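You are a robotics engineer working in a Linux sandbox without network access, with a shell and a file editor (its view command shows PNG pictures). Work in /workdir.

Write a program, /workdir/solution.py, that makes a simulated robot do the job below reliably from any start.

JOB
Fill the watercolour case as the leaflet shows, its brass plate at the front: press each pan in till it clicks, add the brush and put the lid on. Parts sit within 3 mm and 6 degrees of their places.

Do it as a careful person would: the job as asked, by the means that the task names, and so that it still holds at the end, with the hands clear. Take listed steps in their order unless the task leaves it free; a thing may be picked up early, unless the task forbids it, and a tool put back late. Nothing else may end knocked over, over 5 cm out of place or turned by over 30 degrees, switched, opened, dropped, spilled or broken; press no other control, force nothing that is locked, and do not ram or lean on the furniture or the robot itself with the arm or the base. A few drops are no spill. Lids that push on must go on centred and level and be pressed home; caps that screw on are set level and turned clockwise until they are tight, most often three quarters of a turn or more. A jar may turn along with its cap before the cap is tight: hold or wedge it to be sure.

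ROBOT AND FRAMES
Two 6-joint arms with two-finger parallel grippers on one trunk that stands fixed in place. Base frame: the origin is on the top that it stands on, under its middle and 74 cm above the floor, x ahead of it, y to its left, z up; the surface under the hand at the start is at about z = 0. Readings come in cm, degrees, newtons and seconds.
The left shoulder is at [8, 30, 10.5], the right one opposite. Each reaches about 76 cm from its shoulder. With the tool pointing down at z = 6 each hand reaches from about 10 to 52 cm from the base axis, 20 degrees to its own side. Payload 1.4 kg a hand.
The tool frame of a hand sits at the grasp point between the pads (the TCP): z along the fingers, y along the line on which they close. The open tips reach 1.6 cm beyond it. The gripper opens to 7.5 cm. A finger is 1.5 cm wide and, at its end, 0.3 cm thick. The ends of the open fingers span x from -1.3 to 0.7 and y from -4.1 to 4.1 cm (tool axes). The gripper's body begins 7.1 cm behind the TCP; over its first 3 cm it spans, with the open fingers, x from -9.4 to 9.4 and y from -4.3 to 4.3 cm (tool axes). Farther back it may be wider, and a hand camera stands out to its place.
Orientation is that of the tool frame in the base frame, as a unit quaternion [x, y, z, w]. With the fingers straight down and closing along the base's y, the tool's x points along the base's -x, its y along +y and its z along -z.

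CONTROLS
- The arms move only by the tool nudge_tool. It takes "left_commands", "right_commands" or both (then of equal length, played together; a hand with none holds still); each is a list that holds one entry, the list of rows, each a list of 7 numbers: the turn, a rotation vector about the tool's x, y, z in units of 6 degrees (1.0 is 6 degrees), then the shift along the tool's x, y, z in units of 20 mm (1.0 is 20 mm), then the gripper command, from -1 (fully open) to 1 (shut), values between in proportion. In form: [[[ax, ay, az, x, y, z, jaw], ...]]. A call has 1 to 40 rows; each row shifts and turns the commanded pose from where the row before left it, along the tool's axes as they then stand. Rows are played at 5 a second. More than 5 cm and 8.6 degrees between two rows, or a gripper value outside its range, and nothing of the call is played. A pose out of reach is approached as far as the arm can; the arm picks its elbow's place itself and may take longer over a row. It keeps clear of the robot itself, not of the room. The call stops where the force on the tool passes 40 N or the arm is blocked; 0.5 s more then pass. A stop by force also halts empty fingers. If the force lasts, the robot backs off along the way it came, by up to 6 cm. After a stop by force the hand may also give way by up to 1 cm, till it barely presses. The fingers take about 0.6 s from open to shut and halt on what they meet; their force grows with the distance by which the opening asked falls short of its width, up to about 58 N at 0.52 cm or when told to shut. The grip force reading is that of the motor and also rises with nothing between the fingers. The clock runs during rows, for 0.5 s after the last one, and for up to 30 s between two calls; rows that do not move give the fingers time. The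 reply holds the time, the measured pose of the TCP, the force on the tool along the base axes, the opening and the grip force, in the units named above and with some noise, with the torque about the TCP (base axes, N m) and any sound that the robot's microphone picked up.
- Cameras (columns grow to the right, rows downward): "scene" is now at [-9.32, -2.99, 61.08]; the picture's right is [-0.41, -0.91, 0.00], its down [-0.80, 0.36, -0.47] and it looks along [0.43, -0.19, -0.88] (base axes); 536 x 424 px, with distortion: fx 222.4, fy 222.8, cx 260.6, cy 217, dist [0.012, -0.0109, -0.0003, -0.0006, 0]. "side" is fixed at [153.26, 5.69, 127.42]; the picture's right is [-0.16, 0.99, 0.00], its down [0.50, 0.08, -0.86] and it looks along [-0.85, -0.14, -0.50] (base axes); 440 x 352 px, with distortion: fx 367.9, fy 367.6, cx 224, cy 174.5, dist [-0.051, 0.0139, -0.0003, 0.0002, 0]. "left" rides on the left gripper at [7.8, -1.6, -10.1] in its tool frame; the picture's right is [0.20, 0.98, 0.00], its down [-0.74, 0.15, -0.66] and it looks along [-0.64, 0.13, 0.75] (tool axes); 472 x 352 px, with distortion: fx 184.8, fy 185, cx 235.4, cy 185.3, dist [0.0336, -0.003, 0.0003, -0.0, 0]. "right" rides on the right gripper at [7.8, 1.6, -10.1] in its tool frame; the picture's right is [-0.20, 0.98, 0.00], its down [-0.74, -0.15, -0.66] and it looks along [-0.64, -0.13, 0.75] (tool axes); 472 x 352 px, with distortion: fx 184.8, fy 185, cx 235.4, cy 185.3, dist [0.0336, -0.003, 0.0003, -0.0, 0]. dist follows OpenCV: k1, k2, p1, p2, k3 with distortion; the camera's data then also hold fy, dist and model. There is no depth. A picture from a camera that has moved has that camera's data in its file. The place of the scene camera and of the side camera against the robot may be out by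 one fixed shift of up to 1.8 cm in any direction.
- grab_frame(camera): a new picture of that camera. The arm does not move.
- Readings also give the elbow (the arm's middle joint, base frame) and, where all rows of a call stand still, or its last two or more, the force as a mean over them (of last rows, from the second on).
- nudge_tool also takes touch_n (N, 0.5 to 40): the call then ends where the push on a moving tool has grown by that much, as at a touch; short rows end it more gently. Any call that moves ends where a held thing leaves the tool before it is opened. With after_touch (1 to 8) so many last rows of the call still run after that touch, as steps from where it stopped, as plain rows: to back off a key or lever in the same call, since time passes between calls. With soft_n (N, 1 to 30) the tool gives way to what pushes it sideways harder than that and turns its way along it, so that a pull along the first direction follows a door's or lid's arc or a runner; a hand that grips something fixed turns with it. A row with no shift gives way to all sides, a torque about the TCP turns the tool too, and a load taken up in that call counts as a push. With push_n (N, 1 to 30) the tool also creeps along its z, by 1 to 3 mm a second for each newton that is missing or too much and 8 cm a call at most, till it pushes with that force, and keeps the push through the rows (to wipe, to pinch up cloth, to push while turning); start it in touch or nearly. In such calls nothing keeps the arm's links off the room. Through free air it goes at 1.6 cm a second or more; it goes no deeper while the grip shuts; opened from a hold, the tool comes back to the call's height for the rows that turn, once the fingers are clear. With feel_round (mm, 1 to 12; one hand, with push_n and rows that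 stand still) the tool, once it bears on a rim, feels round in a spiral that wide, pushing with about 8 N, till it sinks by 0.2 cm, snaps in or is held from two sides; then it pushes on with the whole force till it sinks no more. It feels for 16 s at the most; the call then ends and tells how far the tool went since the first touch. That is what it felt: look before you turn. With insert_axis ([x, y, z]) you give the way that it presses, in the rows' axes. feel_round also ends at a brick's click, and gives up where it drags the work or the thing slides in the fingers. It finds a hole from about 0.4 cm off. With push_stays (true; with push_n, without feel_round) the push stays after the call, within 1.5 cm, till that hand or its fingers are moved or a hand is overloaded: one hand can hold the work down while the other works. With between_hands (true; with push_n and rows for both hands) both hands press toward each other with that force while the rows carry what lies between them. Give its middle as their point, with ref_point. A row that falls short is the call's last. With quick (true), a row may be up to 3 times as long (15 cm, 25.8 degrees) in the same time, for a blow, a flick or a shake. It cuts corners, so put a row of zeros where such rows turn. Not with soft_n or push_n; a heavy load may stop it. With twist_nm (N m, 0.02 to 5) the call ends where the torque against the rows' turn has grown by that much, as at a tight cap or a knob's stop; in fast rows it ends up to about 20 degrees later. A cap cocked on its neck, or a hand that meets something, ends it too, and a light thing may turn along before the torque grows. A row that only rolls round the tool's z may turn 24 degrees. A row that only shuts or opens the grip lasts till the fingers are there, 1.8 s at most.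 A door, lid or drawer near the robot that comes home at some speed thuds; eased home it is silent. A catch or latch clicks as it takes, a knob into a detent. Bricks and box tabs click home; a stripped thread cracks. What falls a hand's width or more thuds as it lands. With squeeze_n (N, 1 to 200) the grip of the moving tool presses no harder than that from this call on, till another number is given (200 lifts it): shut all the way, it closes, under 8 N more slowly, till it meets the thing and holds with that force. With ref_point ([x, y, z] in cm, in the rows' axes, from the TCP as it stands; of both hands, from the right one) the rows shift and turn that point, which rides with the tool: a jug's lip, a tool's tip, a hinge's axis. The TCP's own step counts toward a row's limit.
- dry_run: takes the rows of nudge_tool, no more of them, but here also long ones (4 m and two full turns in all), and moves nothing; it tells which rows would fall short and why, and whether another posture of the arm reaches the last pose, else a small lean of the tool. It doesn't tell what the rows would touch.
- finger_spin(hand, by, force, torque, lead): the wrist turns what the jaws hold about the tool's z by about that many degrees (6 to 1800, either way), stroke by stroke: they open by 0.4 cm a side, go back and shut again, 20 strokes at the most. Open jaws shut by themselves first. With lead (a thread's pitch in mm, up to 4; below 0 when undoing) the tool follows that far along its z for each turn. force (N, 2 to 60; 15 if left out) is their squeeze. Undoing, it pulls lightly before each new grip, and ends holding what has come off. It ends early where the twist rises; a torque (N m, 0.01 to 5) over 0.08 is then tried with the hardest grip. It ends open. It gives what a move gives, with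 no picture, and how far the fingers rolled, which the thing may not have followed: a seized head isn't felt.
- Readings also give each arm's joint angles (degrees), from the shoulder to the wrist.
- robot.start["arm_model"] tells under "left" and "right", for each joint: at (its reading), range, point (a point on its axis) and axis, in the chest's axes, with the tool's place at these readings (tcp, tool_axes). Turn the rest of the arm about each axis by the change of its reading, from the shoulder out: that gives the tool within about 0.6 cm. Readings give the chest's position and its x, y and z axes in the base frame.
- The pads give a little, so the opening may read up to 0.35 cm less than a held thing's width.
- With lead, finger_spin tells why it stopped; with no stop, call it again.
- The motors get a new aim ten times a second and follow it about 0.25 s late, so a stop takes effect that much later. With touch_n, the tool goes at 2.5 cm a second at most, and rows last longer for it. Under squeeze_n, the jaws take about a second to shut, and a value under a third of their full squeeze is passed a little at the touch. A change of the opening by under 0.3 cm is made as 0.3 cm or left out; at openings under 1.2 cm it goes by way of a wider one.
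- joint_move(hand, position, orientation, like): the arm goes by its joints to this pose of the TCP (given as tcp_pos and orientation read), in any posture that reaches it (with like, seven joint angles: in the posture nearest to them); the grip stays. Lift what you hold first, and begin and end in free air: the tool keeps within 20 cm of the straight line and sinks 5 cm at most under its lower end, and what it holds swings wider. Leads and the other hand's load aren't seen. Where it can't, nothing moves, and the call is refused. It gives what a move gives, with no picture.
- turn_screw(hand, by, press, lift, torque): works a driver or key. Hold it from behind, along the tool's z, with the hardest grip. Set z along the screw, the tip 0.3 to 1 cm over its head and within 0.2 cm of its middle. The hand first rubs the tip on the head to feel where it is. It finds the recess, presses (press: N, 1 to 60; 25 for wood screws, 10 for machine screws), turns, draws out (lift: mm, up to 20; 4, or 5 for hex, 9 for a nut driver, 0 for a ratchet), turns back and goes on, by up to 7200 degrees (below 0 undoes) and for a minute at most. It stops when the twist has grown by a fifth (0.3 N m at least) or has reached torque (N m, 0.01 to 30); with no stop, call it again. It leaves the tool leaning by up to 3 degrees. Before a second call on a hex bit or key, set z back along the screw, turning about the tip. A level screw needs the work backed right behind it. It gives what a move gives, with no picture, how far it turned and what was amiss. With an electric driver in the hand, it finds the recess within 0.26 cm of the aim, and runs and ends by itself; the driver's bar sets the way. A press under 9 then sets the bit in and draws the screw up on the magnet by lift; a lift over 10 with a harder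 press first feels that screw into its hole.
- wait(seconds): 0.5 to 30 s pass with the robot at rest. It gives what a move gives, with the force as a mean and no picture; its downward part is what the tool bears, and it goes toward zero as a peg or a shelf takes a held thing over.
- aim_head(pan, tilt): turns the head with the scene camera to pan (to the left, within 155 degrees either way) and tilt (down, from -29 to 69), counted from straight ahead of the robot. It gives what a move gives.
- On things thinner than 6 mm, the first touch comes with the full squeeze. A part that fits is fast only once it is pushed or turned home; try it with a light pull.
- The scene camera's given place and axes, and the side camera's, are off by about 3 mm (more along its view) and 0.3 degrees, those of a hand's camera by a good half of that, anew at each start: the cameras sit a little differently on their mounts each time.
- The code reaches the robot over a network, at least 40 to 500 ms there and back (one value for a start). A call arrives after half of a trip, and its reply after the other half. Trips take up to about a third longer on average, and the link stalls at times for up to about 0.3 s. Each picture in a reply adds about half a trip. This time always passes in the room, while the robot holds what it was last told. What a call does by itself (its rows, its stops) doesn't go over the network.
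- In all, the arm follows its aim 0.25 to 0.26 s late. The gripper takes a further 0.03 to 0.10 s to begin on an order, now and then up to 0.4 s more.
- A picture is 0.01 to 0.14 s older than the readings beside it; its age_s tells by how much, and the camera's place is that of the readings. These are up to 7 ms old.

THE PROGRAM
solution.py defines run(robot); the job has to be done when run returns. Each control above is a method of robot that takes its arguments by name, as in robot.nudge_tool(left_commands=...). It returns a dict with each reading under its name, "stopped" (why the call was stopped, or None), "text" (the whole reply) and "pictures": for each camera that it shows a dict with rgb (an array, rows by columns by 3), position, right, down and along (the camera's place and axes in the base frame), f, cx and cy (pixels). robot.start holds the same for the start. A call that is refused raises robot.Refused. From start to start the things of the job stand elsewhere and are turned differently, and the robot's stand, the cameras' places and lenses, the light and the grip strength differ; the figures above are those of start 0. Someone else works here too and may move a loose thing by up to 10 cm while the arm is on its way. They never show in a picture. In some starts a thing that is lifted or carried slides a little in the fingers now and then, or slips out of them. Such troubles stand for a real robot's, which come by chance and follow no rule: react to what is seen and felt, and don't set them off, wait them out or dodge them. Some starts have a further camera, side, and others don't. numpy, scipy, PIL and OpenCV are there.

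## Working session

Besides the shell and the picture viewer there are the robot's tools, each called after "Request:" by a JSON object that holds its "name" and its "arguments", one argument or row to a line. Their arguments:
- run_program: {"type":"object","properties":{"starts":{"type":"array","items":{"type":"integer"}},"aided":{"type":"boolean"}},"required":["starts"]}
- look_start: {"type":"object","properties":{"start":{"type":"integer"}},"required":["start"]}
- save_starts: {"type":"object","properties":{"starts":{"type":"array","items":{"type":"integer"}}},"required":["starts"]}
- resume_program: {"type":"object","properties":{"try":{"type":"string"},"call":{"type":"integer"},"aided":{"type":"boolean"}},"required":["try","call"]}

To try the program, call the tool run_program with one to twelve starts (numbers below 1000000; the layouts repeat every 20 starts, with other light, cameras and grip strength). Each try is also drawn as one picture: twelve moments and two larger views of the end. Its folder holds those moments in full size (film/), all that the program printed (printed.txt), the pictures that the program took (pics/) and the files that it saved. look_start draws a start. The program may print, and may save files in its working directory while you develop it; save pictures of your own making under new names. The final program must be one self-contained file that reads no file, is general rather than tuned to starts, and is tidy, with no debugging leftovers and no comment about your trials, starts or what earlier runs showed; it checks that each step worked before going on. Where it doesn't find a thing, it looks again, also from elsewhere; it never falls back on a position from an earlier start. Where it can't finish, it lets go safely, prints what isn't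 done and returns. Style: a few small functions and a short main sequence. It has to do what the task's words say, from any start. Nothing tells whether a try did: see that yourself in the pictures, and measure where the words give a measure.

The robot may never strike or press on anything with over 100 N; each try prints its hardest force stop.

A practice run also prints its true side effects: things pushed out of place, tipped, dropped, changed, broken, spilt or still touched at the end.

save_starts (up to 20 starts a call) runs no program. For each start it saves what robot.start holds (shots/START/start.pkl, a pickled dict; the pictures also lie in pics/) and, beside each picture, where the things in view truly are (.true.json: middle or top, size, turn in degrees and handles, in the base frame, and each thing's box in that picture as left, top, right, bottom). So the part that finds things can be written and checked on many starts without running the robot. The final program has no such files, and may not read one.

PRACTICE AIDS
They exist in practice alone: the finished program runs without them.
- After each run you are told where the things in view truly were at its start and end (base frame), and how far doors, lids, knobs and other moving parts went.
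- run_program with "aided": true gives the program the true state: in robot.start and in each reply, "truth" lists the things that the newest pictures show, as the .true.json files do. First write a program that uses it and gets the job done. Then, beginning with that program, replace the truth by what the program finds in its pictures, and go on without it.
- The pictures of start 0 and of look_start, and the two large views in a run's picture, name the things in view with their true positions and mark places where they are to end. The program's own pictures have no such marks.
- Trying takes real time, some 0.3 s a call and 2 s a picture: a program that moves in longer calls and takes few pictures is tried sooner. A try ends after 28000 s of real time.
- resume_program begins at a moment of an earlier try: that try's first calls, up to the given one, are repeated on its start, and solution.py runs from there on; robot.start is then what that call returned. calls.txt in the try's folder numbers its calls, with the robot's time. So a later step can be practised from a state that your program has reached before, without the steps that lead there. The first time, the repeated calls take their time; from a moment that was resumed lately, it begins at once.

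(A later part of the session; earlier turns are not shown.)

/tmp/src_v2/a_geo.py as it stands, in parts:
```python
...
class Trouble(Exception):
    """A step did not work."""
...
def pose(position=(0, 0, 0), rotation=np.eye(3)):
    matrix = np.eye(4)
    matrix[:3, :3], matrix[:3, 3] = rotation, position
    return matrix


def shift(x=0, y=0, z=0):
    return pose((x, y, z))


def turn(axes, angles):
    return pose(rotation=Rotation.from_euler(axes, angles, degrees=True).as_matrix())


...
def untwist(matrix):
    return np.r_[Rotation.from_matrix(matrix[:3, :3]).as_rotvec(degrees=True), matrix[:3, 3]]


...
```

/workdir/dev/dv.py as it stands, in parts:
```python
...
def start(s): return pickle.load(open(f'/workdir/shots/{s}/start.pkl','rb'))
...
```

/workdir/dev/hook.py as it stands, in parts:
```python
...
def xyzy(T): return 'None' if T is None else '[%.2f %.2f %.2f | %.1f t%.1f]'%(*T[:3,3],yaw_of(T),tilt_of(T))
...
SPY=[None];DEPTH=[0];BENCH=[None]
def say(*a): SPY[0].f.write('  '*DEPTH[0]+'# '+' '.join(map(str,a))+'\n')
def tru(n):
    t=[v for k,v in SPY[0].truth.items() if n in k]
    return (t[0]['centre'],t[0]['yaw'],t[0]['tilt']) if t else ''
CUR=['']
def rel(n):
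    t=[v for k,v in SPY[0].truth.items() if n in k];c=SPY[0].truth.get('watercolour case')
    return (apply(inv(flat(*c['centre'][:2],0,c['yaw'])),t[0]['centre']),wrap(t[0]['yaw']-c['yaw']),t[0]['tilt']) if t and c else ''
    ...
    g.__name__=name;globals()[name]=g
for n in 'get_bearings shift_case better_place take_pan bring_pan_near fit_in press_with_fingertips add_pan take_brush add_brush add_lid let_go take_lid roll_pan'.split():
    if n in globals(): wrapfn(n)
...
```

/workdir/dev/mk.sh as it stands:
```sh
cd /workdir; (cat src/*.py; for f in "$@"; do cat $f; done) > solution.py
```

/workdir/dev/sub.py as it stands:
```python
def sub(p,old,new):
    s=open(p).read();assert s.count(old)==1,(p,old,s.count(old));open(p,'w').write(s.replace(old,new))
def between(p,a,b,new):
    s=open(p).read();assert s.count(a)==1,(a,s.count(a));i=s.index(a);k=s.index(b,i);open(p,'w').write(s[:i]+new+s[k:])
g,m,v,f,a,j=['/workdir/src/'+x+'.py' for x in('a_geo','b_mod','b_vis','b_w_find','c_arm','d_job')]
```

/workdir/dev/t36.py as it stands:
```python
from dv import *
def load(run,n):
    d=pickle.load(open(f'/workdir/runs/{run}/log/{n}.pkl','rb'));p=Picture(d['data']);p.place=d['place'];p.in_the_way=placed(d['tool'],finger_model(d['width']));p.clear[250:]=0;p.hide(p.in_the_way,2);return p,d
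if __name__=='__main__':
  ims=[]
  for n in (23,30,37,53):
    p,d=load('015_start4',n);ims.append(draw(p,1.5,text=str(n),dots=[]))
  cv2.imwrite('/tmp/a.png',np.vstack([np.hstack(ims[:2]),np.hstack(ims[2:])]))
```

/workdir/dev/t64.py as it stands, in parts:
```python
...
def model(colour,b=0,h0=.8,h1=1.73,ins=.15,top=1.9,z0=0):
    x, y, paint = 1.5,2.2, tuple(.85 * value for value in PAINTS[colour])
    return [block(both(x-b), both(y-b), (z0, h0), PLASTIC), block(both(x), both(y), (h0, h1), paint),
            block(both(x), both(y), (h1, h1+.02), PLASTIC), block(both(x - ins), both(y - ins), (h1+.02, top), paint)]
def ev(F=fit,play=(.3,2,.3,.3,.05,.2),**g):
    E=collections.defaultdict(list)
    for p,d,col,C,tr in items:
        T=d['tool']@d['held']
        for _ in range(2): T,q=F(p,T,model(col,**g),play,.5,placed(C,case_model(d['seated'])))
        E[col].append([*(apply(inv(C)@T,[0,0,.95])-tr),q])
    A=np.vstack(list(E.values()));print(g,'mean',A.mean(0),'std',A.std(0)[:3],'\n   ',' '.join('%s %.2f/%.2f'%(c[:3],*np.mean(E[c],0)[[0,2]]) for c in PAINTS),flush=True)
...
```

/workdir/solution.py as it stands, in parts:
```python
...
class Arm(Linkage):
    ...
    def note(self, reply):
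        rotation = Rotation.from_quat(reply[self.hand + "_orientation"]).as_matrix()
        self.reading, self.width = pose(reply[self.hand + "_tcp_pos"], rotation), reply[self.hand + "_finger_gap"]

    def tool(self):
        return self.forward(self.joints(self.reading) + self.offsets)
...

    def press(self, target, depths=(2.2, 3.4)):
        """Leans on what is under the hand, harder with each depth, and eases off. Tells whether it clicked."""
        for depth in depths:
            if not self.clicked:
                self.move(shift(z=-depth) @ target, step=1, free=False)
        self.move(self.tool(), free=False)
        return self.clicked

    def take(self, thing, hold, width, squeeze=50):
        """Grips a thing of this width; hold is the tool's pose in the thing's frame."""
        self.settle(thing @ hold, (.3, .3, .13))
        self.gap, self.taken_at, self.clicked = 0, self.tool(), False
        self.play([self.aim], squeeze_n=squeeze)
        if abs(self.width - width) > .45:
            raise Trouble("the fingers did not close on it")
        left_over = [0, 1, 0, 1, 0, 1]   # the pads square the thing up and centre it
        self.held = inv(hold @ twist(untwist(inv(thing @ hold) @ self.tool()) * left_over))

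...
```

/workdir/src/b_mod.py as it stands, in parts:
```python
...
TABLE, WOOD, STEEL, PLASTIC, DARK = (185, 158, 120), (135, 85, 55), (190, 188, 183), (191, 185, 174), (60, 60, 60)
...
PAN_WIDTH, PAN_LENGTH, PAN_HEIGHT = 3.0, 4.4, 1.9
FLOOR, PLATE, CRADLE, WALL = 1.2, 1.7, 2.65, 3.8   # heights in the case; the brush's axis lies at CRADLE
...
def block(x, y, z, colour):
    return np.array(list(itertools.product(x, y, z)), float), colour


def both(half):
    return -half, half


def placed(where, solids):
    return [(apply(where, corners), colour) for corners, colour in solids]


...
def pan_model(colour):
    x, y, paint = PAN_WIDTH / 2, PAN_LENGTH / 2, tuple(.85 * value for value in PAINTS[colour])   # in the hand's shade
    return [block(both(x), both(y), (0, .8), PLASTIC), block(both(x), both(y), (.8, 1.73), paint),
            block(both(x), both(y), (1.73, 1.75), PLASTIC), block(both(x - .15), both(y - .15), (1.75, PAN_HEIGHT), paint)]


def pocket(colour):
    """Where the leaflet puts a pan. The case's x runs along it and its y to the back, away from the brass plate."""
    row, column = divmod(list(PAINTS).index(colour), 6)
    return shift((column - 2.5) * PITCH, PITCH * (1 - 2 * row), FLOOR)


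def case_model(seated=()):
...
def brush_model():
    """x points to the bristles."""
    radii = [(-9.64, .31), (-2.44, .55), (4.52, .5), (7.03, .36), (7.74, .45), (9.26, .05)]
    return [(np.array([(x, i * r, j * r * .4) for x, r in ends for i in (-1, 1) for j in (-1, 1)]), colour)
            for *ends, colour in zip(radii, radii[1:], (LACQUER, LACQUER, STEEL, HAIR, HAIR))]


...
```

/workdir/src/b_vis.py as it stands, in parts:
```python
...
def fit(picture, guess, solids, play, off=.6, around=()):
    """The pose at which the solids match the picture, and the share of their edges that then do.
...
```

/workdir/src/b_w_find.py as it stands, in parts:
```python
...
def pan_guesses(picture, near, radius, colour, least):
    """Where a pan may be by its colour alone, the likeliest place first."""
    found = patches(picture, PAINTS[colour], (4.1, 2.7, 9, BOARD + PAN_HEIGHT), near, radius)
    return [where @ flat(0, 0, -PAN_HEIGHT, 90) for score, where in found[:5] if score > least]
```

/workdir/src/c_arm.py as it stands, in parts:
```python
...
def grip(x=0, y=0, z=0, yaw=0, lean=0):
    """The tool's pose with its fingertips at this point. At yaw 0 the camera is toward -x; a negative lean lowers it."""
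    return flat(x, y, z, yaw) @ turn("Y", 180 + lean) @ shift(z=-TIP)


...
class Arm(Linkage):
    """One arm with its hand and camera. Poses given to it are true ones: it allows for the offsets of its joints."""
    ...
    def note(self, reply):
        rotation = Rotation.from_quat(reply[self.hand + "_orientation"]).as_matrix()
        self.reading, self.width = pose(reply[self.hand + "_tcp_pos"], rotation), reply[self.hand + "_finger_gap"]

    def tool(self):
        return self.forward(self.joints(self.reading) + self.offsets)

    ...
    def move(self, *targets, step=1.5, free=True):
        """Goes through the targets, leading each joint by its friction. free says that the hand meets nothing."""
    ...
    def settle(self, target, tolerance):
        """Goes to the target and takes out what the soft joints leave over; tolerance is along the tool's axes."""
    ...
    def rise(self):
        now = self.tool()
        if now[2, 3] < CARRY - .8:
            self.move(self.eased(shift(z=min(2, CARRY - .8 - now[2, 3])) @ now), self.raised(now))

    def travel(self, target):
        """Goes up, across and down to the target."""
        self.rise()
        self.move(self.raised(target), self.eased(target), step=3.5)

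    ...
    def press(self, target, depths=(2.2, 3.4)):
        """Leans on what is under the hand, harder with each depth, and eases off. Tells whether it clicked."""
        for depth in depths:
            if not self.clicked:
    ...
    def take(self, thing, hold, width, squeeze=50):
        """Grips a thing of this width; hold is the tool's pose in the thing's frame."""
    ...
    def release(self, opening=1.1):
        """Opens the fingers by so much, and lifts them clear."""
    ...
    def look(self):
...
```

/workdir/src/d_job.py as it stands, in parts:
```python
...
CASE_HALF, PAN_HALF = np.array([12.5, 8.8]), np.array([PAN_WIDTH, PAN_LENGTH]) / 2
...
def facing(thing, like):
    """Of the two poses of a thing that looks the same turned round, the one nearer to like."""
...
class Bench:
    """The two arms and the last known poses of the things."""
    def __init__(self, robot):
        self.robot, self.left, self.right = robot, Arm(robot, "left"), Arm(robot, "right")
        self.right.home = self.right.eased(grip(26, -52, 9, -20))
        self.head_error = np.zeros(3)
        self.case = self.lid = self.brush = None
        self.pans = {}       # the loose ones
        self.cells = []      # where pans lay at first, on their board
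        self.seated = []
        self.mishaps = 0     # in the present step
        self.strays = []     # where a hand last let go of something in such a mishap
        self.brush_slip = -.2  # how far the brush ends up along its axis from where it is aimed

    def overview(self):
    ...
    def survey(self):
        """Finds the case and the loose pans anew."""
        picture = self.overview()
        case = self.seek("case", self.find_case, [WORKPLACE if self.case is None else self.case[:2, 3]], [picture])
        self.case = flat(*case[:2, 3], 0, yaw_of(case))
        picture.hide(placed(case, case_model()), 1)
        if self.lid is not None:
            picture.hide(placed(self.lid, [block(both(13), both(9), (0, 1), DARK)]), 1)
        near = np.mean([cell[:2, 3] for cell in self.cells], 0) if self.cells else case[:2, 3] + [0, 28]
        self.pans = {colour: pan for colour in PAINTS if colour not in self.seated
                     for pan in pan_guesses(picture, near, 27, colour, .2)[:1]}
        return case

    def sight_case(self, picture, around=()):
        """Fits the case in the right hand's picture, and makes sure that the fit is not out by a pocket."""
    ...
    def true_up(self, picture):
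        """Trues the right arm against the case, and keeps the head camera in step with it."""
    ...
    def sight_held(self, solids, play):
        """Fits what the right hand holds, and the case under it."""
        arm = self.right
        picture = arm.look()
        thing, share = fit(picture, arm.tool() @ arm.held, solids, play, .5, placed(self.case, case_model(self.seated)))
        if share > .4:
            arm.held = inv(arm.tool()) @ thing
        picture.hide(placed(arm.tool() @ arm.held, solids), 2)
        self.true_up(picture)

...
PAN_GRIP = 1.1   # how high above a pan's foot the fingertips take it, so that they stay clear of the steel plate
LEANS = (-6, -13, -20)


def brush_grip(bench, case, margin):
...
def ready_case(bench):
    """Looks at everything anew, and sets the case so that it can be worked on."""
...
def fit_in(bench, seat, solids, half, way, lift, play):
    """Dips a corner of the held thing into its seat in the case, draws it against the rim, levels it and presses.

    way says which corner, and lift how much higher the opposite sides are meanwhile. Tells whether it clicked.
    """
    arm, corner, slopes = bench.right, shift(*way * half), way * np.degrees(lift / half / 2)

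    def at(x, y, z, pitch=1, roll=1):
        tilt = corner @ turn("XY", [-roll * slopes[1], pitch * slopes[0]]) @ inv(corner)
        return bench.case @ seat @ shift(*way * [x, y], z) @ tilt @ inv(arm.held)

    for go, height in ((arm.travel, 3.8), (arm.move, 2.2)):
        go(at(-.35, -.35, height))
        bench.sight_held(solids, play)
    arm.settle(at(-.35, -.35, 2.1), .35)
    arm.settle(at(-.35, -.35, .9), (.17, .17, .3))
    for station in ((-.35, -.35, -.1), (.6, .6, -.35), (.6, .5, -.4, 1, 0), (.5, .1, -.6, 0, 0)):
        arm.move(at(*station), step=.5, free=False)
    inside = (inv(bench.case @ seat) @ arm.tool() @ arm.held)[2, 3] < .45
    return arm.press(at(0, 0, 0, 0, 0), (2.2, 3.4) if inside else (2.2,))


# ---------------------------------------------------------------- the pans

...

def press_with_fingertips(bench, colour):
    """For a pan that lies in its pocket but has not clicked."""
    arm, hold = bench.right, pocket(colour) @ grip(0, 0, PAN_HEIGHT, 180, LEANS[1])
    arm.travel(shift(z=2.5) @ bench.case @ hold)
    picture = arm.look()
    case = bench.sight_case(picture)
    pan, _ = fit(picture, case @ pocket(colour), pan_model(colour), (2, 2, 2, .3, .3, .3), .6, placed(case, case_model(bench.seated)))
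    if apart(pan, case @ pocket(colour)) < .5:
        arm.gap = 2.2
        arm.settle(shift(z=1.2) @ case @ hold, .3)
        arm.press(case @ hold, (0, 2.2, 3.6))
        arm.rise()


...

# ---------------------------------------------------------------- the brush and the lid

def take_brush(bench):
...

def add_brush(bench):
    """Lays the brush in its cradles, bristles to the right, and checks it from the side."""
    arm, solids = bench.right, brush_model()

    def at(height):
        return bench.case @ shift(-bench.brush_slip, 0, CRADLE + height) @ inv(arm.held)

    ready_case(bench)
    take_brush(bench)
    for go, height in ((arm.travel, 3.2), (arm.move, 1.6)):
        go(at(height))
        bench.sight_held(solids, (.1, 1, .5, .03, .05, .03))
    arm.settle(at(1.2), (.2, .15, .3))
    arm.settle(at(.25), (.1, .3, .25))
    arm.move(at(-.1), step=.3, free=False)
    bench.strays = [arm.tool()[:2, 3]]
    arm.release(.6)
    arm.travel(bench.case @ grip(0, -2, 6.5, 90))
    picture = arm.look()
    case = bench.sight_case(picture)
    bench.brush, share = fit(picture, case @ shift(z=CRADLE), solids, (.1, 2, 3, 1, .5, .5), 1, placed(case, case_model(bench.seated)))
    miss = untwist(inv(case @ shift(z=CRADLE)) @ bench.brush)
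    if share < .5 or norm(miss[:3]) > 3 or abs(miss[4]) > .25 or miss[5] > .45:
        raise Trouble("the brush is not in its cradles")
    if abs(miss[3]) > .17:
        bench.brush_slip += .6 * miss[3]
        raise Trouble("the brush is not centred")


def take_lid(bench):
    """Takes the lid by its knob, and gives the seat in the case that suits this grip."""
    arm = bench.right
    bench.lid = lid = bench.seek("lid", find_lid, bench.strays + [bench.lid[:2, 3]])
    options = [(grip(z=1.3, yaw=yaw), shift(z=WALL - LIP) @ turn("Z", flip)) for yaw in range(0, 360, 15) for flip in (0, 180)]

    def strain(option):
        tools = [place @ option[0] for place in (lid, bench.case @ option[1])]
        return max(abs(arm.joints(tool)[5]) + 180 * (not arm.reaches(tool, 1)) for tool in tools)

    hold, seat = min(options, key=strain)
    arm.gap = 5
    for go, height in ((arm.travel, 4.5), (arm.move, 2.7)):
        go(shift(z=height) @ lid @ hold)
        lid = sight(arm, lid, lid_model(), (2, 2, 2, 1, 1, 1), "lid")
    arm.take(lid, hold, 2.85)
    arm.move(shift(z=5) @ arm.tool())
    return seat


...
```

```bash
cd /workdir && for f in runs/01[5-9]*/trace.txt; do grep -n -A14 'left the tool' $f | grep -m2 'left the tool\|# truth' | sed "s/^/${f:5:11} /" | sed 's/  */ /g' | cut -c1-190; done; for s in 45 51 56 47; do echo == $s; sed -n '/> add_brush/,/> add_lid/p' runs/019_start$s/trace.txt | grep -B2 'truth add_brush' | grep 'fit 5 \|truth' | sed 's/.* d \[/d [/; s/.*rel/rel/' | tr '\n' ' '; done; for s in 44 46 48 49 50 53; do sed -n '/> add_brush/,/> add_lid/p' runs/019_start$s/trace.txt | grep -B2 'truth add_brush' | grep 'fit 5 \|truth' | sed 's/.* d \[/d [/; s/.*rel/rel/' | tr '\n' ' '; echo; done
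```

```text
015_start12 36:23 t45.7 right n21 p[36.77, -23.11, 6.22] F[0.1, 0.0, -0.8] g0.0 ["right joints allow a turn about the tool's z of: [50.0, -190.0]", 'stopped in row 16 (right hand): the held 
015_start12 37: # TROUBLE shift_case stopped in row 16 (right hand): the held thing left the tool; the commanded pose is now the measured one
016_start12 1162:559 t937.9 left n10 p[25.1, -8.0, 5.71] F[1.4, -2.9, 1.1] g0.0 ['stopped in row 10 (left hand): the held thing left the tool; the commanded pose is now the measured one']
016_start12 1163: # TROUBLE put_pan_down stopped in row 10 (left hand): the held thing left the tool; the commanded pose is now the measured one
019_start48 983:481 t695.3 right n6 p[32.6, -54.28, 8.5] F[-0.3, -0.7, 0.2] g0.0 ['stopped in row 5 (right hand): the held thing left the tool; the commanded pose is now the measured one']
019_start48 985: # TROUBLE take_lid stopped in row 5 (right hand): the held thing left the tool; the commanded pose is now the measured one
== 45
d [ 0.   -0.75 -0.31  0.19 -0.04  0.24] rel (array([0.1, 0. , 2.7]), -90.0, 90) d [ 0.   -0.66 -0.3  -0.18 -0.09  0.25] rel (array([-0.3 , -0.01,  2.7 ]), -90.0, 90) d [ 0.   -0.71 -0.92  0.15 -0.03  0.23] rel (array([0.1, 0. , 2.7]), -90.0, 90) == 51
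d [ 0.   -0.57 -0.48  0.26  0.01  0.21] rel (array([0.2, 0.1, 2.7]), -90.0, 90) d [ 0.   -0.46 -0.18 -0.08 -0.05  0.19] rel (array([-0.2,  0. ,  2.7]), -90.0, 90) == 56
d [ 0.   -0.6  -0.3   0.22  0.04  0.17] rel (array([0.15, 0.17, 2.7 ]), -90.0, 90) d [ 0.   -0.53 -0.1  -0.16  0.03  0.18] rel (array([-0.26,  0.17,  2.7 ]), -90.0, 90) == 47
d [ 0.   -0.5  -0.31  0.02  0.03  0.19] rel (array([-0.06,  0.13,  2.7 ]), -90.0, 90) d [ 0.   -0.81 -0.53  0.16  0.03  0.23] rel (array([0.11, 0.09, 2.7 ]), -90.0, 90) 
d [ 0.   -0.81 -0.36  0.15  0.01  0.23] rel (array([0.1, 0.1, 2.7]), -90.0, 90) 
d [ 0.   -0.75 -0.4   0.17 -0.05  0.2 ] rel (array([0.2, 0. , 2.8]), -90.0, 90) 
d [ 0.   -0.59 -0.34  0.08 -0.06  0.2 ] rel (array([0.1 , 0.01, 2.7 ]), -90.0, 90) 
d [ 0.   -0.85 -0.36  0.09 -0.06  0.22] rel (array([0.1 , 0.01, 2.7 ]), -90.0, 90) 
d [ 0.   -0.64 -0.27  0.05 -0.01  0.2 ] rel (array([0. , 0. , 2.7]), -90.0, 90) sed: -e expression #1, char 17: unknown option to 's'
sed: -e expression #1, char 17: unknown option to 's'
sed: -e expression #1, char 17: unknown option to 's'
sed: -e expression #1, char 17: unknown option to 's'
sed: -e expression #1, char 17: unknown option to 's'
sed: -e expression #1, char 17: unknown option to 's'
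```

```bash
cd /workdir/dev && cat > t65.py <<'E'
from t64 import *
ev(b=.15);ev(b=.15,play=(.3,5,.3,.5,.05,.3));ev(b=.15,play=(.3,8,.3,.6,.05,.4))
rng=np.random.default_rng(0)
for play,off in (((.3,2,.3,.3,.05,.2),.5),((.3,5,.3,.5,.05,.3),.8),((.3,8,.3,.6,.05,.4),.8)):
    R=[]
    for p,d,col,C,tr in items:
        S=model(col,b=.15);A=placed(C,case_model(d['seated']));T0,_=fit(p,d['tool']@d['held'],S,(.3,2,.3,.3,.05,.2),.5,A)
        s=rng.choice([-1,1]);T=T0@shift(.55*s,0,rng.uniform(-.2,.2))@turn('Y',-12*s)
        for _ in range(2):
            U,q=fit(p,T,S,play,off,A);T=U if q>.4 else T
        R.append(abs(untwist(inv(T0)@T))[[1,3,5]])
    print(play,np.quantile(R,[.5,.9,.97],axis=0).T)
E
python3 t65.py
```

```text
{'b': 0.15} mean [-0.01 -0.09 -0.01  0.94] std [0.07 0.05 0.07] 
    whi -0.01/0.01 yel 0.01/-0.01 ora -0.02/-0.04 red -0.02/-0.12 pin 0.05/0.07 pur 0.04/-0.01 blu -0.07/-0.07 tea -0.02/0.02 gre -0.07/-0.02 bro 0.00/-0.04 gre 0.03/0.06 bla 0.01/-0.04
{'b': 0.15} mean [-0.   -0.09 -0.01  0.94] std [0.07 0.05 0.07] 
    whi 0.02/0.03 yel 0.01/-0.01 ora -0.02/-0.03 red -0.02/-0.12 pin 0.05/0.07 pur 0.04/-0.01 blu -0.07/-0.07 tea -0.02/0.03 gre -0.07/-0.02 bro 0.00/-0.03 gre 0.03/0.07 bla 0.01/-0.04
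{'b': 0.15} mean [-0.   -0.09 -0.01  0.94] std [0.07 0.05 0.08] 
    whi 0.03/0.04 yel 0.01/-0.00 ora -0.02/-0.03 red -0.02/-0.11 pin 0.05/0.07 pur 0.04/-0.01 blu -0.07/-0.07 tea -0.01/0.03 gre -0.07/-0.02 bro 0.00/-0.03 gre 0.03/0.07 bla 0.01/-0.04
(0.3, 2, 0.3, 0.3, 0.05, 0.2) [[ 0.19  1.38 11.9 ]
 [ 0.03  0.07  0.39]
 [ 0.03  0.06  0.19]]
(0.3, 5, 0.3, 0.5, 0.05, 0.3) [[ 0.06  4.39 11.47]
 [ 0.01  0.07  0.37]
 [ 0.01  0.06  0.26]]
(0.3, 8, 0.3, 0.6, 0.05, 0.4) [[ 0.06  0.54 10.47]
 [ 0.01  0.04  0.3 ]
 [ 0.01  0.06  0.22]]
```

```bash
cd /workdir && for f in runs/01[5-9]*/trace.txt; do grep -A8 'TROUBLE.*\(left the tool\|lost its\)' $f | grep -m1 '# truth' | awk -v r=${f:5:11} '{print r,$0}' | cut -c1-170;  grep  'left the tool.\]\|left the tool;.*\]' $f | cut -c1-60; done 2>&1 | head -30; cd dev; python3 - <<'E'
from sub import *
sub(m,"return [block(both(x), both(y), (0, .8), PLASTIC), block","return [block(both(x - .15), both(y - .15), (0, .8), PLASTIC), block")
sub(m,'[(-9.64, .31), (-2.44, .55), (4.52, .5), (7.03, .36), (7.74, .45), (9.26, .05)]','[(-9.59, .31), (-2.39, .55), (4.57, .5), (7.08, .36), (7.79, .45), (9.31, .05)]')
sub(j,"        self.brush_slip = -.2  # how far the brush ends up along its axis from where it is aimed\n","        self.unclicked = False   # whether the last pan was left in its pocket without a click\n")
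sub(j,"pan_guesses(picture, near, 27, colour, .2)","pan_guesses(picture, near, 23, colour, .2)")
sub(j,"fit(picture, arm.tool() @ arm.held, solids, play, .5, placed","fit(picture, arm.tool() @ arm.held, solids, play, .7, placed")
sub(j,'''way says which corner, and lift how much higher the opposite sides are meanwhile. Tells whether it clicked.''','''way says which corner, and lift how much higher the opposite sides are meanwhile. Tells whether it went in.''')
between(j,"    inside = (inv(bench.case @ seat)","# ---------------------------------------------------------------- the pans",'''    inside = (inv(bench.case @ seat) @ arm.tool() @ arm.held)[2, 3] < .4
    return arm.press(at(0, 0, 0, 0, 0), (2.2, 3.4) if inside else (1.2,)) or inside


''')
between(j,"def press_with_fingertips","# ---------------------------------------------------------------- the brush and the lid",'''def take_from_pocket(bench, colour):
    """Grips a pan that was let go at its pocket, and may lie on the rim."""
    arm, hold = bench.right, grip(0, 0, PAN_GRIP, 180, LEANS[0])
    arm.gap, bench.unclicked = PAN_LENGTH + 1.3, False
    arm.travel(shift(z=3) @ bench.case @ pocket(colour) @ hold)
    bench.true_up(arm.look())
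    arm.settle(shift(z=1.8) @ bench.case @ pocket(colour) @ hold, .3)
    arm.take(shift(z=.3) @ bench.case @ pocket(colour), hold, PAN_LENGTH - .1)


def press_with_fingertips(bench, colour):
    """For a pan that slides in the grip before it clicks."""
    arm, hold = bench.right, pocket(colour) @ grip(0, 0, PAN_HEIGHT, 180, LEANS[1])
    arm.travel(shift(z=2.5) @ bench.case @ hold)
    bench.true_up(arm.look())
    arm.gap = 2.2
    arm.settle(shift(z=1.2) @ bench.case @ hold, .3)
    arm.press(bench.case @ hold, (0, 2.2, 3.6, 4.8))
    arm.rise()


def add_pan(bench, colour):
    arm, seat = bench.right, pocket(colour)
    (take_from_pocket if bench.unclicked else pick_pan)(bench, colour)
    arm.held = facing(arm.held, inv(grip(yaw=180)))
    for side in (1, -1):
        way = np.array([-np.sign(seat[0, 3]), side * (-1) ** bench.mishaps])
        if fit_in(bench, seat, pan_model(colour), PAN_HALF, way, .4, (.3, 8, .3, .6, .05, .4)):
            break
    bench.strays, bench.unclicked = [arm.tool()[:2, 3]], not arm.clicked
    arm.release()
    if not arm.clicked:
        press_with_fingertips(bench, colour)
    if not arm.clicked:
        raise Trouble(f"the {colour} pan did not click")
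    bench.seated.append(colour)
    bench.unclicked = False


''')
between(j,"def add_brush","def take_lid",'''def brush_offset(bench):
    """Checks from the side that the brush lies in its cradles, and tells how far it is off along them."""
    arm, solids = bench.right, case_model(bench.seated)
    arm.travel(bench.case @ grip(0, -2, 6.5, 90))
    picture = arm.look()
    case = bench.sight_case(picture)
    bench.brush, share = fit(picture, case @ BRUSH_SEAT, brush_model(), (.1, 2, 3, 1, .5, .5), 1, placed(case, solids))
    miss = untwist(inv(case @ BRUSH_SEAT) @ bench.brush)
    if share < .5 or norm(miss[:3]) > 3 or abs(miss[4]) > .25 or miss[5] > .45:
        raise Trouble("the brush is not in its cradles")
    return miss[3]


def slide_brush(bench, laid, offset):
    """Takes the brush again where the hand laid it, and slides it to the middle."""
    arm = bench.right
    arm.gap = 2
    arm.travel(shift(z=2) @ laid)
    arm.settle(shift(z=1.2) @ laid, (.4, .15, .4))
    arm.take(bench.brush, inv(bench.brush) @ laid, 1.0, 25)
    arm.settle(pose(-offset * bench.case[:3, 0]) @ shift(z=.1) @ arm.tool(), (.05, .25, .25))


def add_brush(bench):
    """Lays the brush in its cradles, with the bristles to the right."""
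    arm = bench.right

    def at(height):
        return shift(z=height) @ bench.case @ BRUSH_SEAT @ inv(arm.held)

    ready_case(bench)
    take_brush(bench)
    for go, height in ((arm.travel, 3.2), (arm.move, 1.6)):
        go(at(height))
        bench.sight_held(brush_model(), (.1, 1, .5, .03, .05, .03))
    arm.settle(at(1.2), (.2, .15, .3))
    arm.settle(at(.25), (.1, .3, .25))
    arm.move(at(-.1), step=.3, free=False)
    laid, bench.strays = arm.tool(), [arm.tool()[:2, 3]]
    for tolerance in (.1, .12, .15, .18):
        arm.release(.6)
        offset = brush_offset(bench)
        if abs(offset) < tolerance:
            return
        slide_brush(bench, laid, offset)
    raise Trouble("the brush is not centred")


''')
sub(j,"LEANS = (-6, -13, -20)\n","LEANS = (-6, -13, -20)\nBRUSH_SEAT = shift(z=CRADLE)\n")
E
grep -n "PAN_GRIP = " -A4 ../src/d_job.py
```

```text
23 t45.7 right n21  p[36.77, -23.11, 6.22] F[0.1, 0.0, -0.8]
559 t937.9 left n10  p[25.1, -8.0, 5.71] F[1.4, -2.9, 1.1] g
018_start2/     # truth fit_in green w ([35.5, 5.7, 1.9], -113.0, 0) rel (array([-23.09,   7.71,   1.9 ]), -19.0, 0)
323 t530.3 right n6  p[33.9, 7.91, 9.35] F[2.0, 0.8, 0.2] g0
019_start48   # truth add_lid lid ([32.6, -53.7, 2.7], 6.0, 0) rel (array([30.7, -0. ,  2.7]), 96.0, 0)
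481 t695.3 right n6  p[32.6, -54.28, 8.5] F[-0.3, -0.7, 0.2]
155:PAN_GRIP = 1.1   # how high above a pan's foot the fingertips take it, so that they stay clear of the steel plate
156-LEANS = (-6, -13, -20)
157-BRUSH_SEAT = shift(z=CRADLE)
158-
159-
```

```bash
cd /workdir/dev && python3 - <<'E'
from sub import *
sub(a,'''reply[self.hand + "_finger_gap"]
''','''reply[self.hand + "_finger_gap"]
        self.force = reply[self.hand + "_contact_force"][2]
''')
between(a,'    def press(self','    def take(','''    def press(self, target, force):
        """Leans on what is under the hand until it clicks or bears this force, and eases off."""
        for depth in (2.2, 3.4, 4.6):
            if not self.clicked and self.force < force:
                self.move(shift(z=-depth) @ target, step=1, free=False)
        self.move(self.tool(), free=False)

''')
sub(j,'''    return arm.press(at(0, 0, 0, 0, 0), (2.2, 3.4) if inside else (1.2,)) or inside
''','''    arm.press(at(0, 0, 0, 0, 0), 23 if inside else 10)
    return inside or arm.clicked
''')
sub(j,"    arm.press(bench.case @ hold, (0, 2.2, 3.6, 4.8))\n","    arm.move(bench.case @ hold, step=1, free=False)\n    arm.press(bench.case @ hold, 26)\n")
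sub(j,"    arm.gap, bench.unclicked = PAN_LENGTH + 1.3, False\n","    ready_case(bench)\n    arm.gap, bench.unclicked = PAN_LENGTH + 1.3, False\n")
between(j,"def add_pan","# ---------------------------------------------------------------- the brush and the lid",'''def insert_pan(bench, colour):
    arm, seat = bench.right, pocket(colour)
    (take_from_pocket if bench.unclicked else pick_pan)(bench, colour)
    arm.held = facing(arm.held, inv(grip(yaw=180)))
    for side in (1, -1):
        way = np.array([-np.sign(seat[0, 3]), side * (-1) ** bench.mishaps])
        if fit_in(bench, seat, pan_model(colour), PAN_HALF, way, .4, (.3, 8, .3, .6, .05, .4)):
            break
    bench.strays, bench.unclicked = [arm.tool()[:2, 3]], not arm.clicked
    arm.release()


def add_pan(bench, colour):
    """The click tells that a pan is home."""
    for step in (insert_pan, press_with_fingertips):
        if not bench.right.clicked:
            step(bench, colour)
    if not bench.right.clicked:
        raise Trouble(f"the {colour} pan did not click")
    bench.seated.append(colour)
    bench.right.clicked = bench.unclicked = False


''')
sub(j,"BRUSH_SEAT = shift(z=CRADLE)\n","")
sub(j,"# ---------------------------------------------------------------- the brush and the lid\n","# ---------------------------------------------------------------- the brush and the lid\n\nBRUSH_SEAT = shift(z=CRADLE)\n\n")
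E
sed -i 's/press_with_fingertips add_pan/press_with_fingertips take_from_pocket slide_brush brush_offset lid_is_home add_pan/; s/in(.add_pan.,.fit_in.,/in("brush_offset","add_pan","fit_in",/' hook.py; grep -n "brush_offset" hook.py | cut -c1-120; cd ..; sh dev/mk.sh dev/hook.py; python3 -c "
import ast;ast.parse(open('solution.py').read())"; grep -n 'press_with_fingertips\|# > add_pan' runs/019_start58/trace.txt | head -5; ls runs/019_start58/state*
```

```text
28:    if name in("brush_offset","add_pan","fit_in",'bring_pan_near','press_with_fingertips','add_brush','add_lid'): say
46:for n in 'get_bearings shift_case better_place take_pan bring_pan_near fit_in press_with_fingertips take_from_pocket 
20:# > add_pan 13 yellow
74:# > add_pan 38 white
216:  # > press_with_fingertips 108 white
233:  # truth press_with_fingertips white w ([30.2, -0.5, 2.4], -80.0, 13) rel (array([-9.01,  3.86,  2.4 ]), 1.0, 13)
237:# > add_pan 116 white
runs/019_start58/state116.pkl
runs/019_start58/state124.pkl
runs/019_start58/state129.pkl
runs/019_start58/state13.pkl
runs/019_start58/state142.pkl
runs/019_start58/state146.pkl
runs/019_start58/state154.pkl
runs/019_start58/state166.pkl
runs/019_start58/state38.pkl
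```

```bash
cd /workdir && cat > dev/fault.py <<'E'

# ======== injected faults (development only)
RNG=[None];ARMED=[0]
def rng():
    if RNG[0] is None: RNG[0]=np.random.default_rng(int(abs(sum(SPY[0].start['pictures']['scene']['position']))*1000)+SEED)
    return RNG[0]
SEED=0;P_DROP={'pan':.3,'brush':.7,'lid':.7};P_RIM=.2;RIM=[None]
_att=attempt
def attempt(step,bench,*c):
    kind=step.__name__[4:];ARMED[0]=rng().random()<P_DROP.get(kind,0)
    RIM[0]=shift(*(.75*np.array([[1,0],[-1,0],[0,1],[0,-1],[.8,.8],[-.8,.8]][rng().integers(6)]))) if kind=='pan' and not ARMED[0] and rng().random()<P_RIM else None
    return _att(step,bench,*c)
_send=Arm.send
def send(self,rows,options):
    if ARMED[0] and self.held is not None and self.gap==0 and len(rows)>6 and np.abs(np.array(rows)[:,3:5]).sum()>3:
        ARMED[0]=0;k=rng().integers(1,len(rows)+1);_send(self,rows[:k],options);key=self.hand+'_commands'
        self.robot.nudge_tool(**{key:[[[0]*6+[1-2*min(self.width+.5,7.5)/7.5]]*4]})
        self.note(self.robot.nudge_tool(**{key:[[[0]*6+[1]]*4]}));self.held=None;self.aim=self.reading
        self.robot.grab_frame(camera='scene');say('INJECT drop',CUR[0],xyzy(self.tool()),tru(CUR[0]),'rel',rel(CUR[0]))
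        raise Trouble('injected drop')
    _send(self,rows,options)
Arm.send=send
_sh=Bench.sight_held
def sight_held(self,*a):
    _sh(self,*a)
    if RIM[0] is not None and not self.mishaps and self.right.tool()[2,3]<7.1: self.right.held=self.right.held@RIM[0];say('INJECT rim',RIM[0][:2,3])
Bench.sight_held=sight_held
E
sh dev/mk.sh dev/hook.py dev/fault.py
```

```text
(no output)
```

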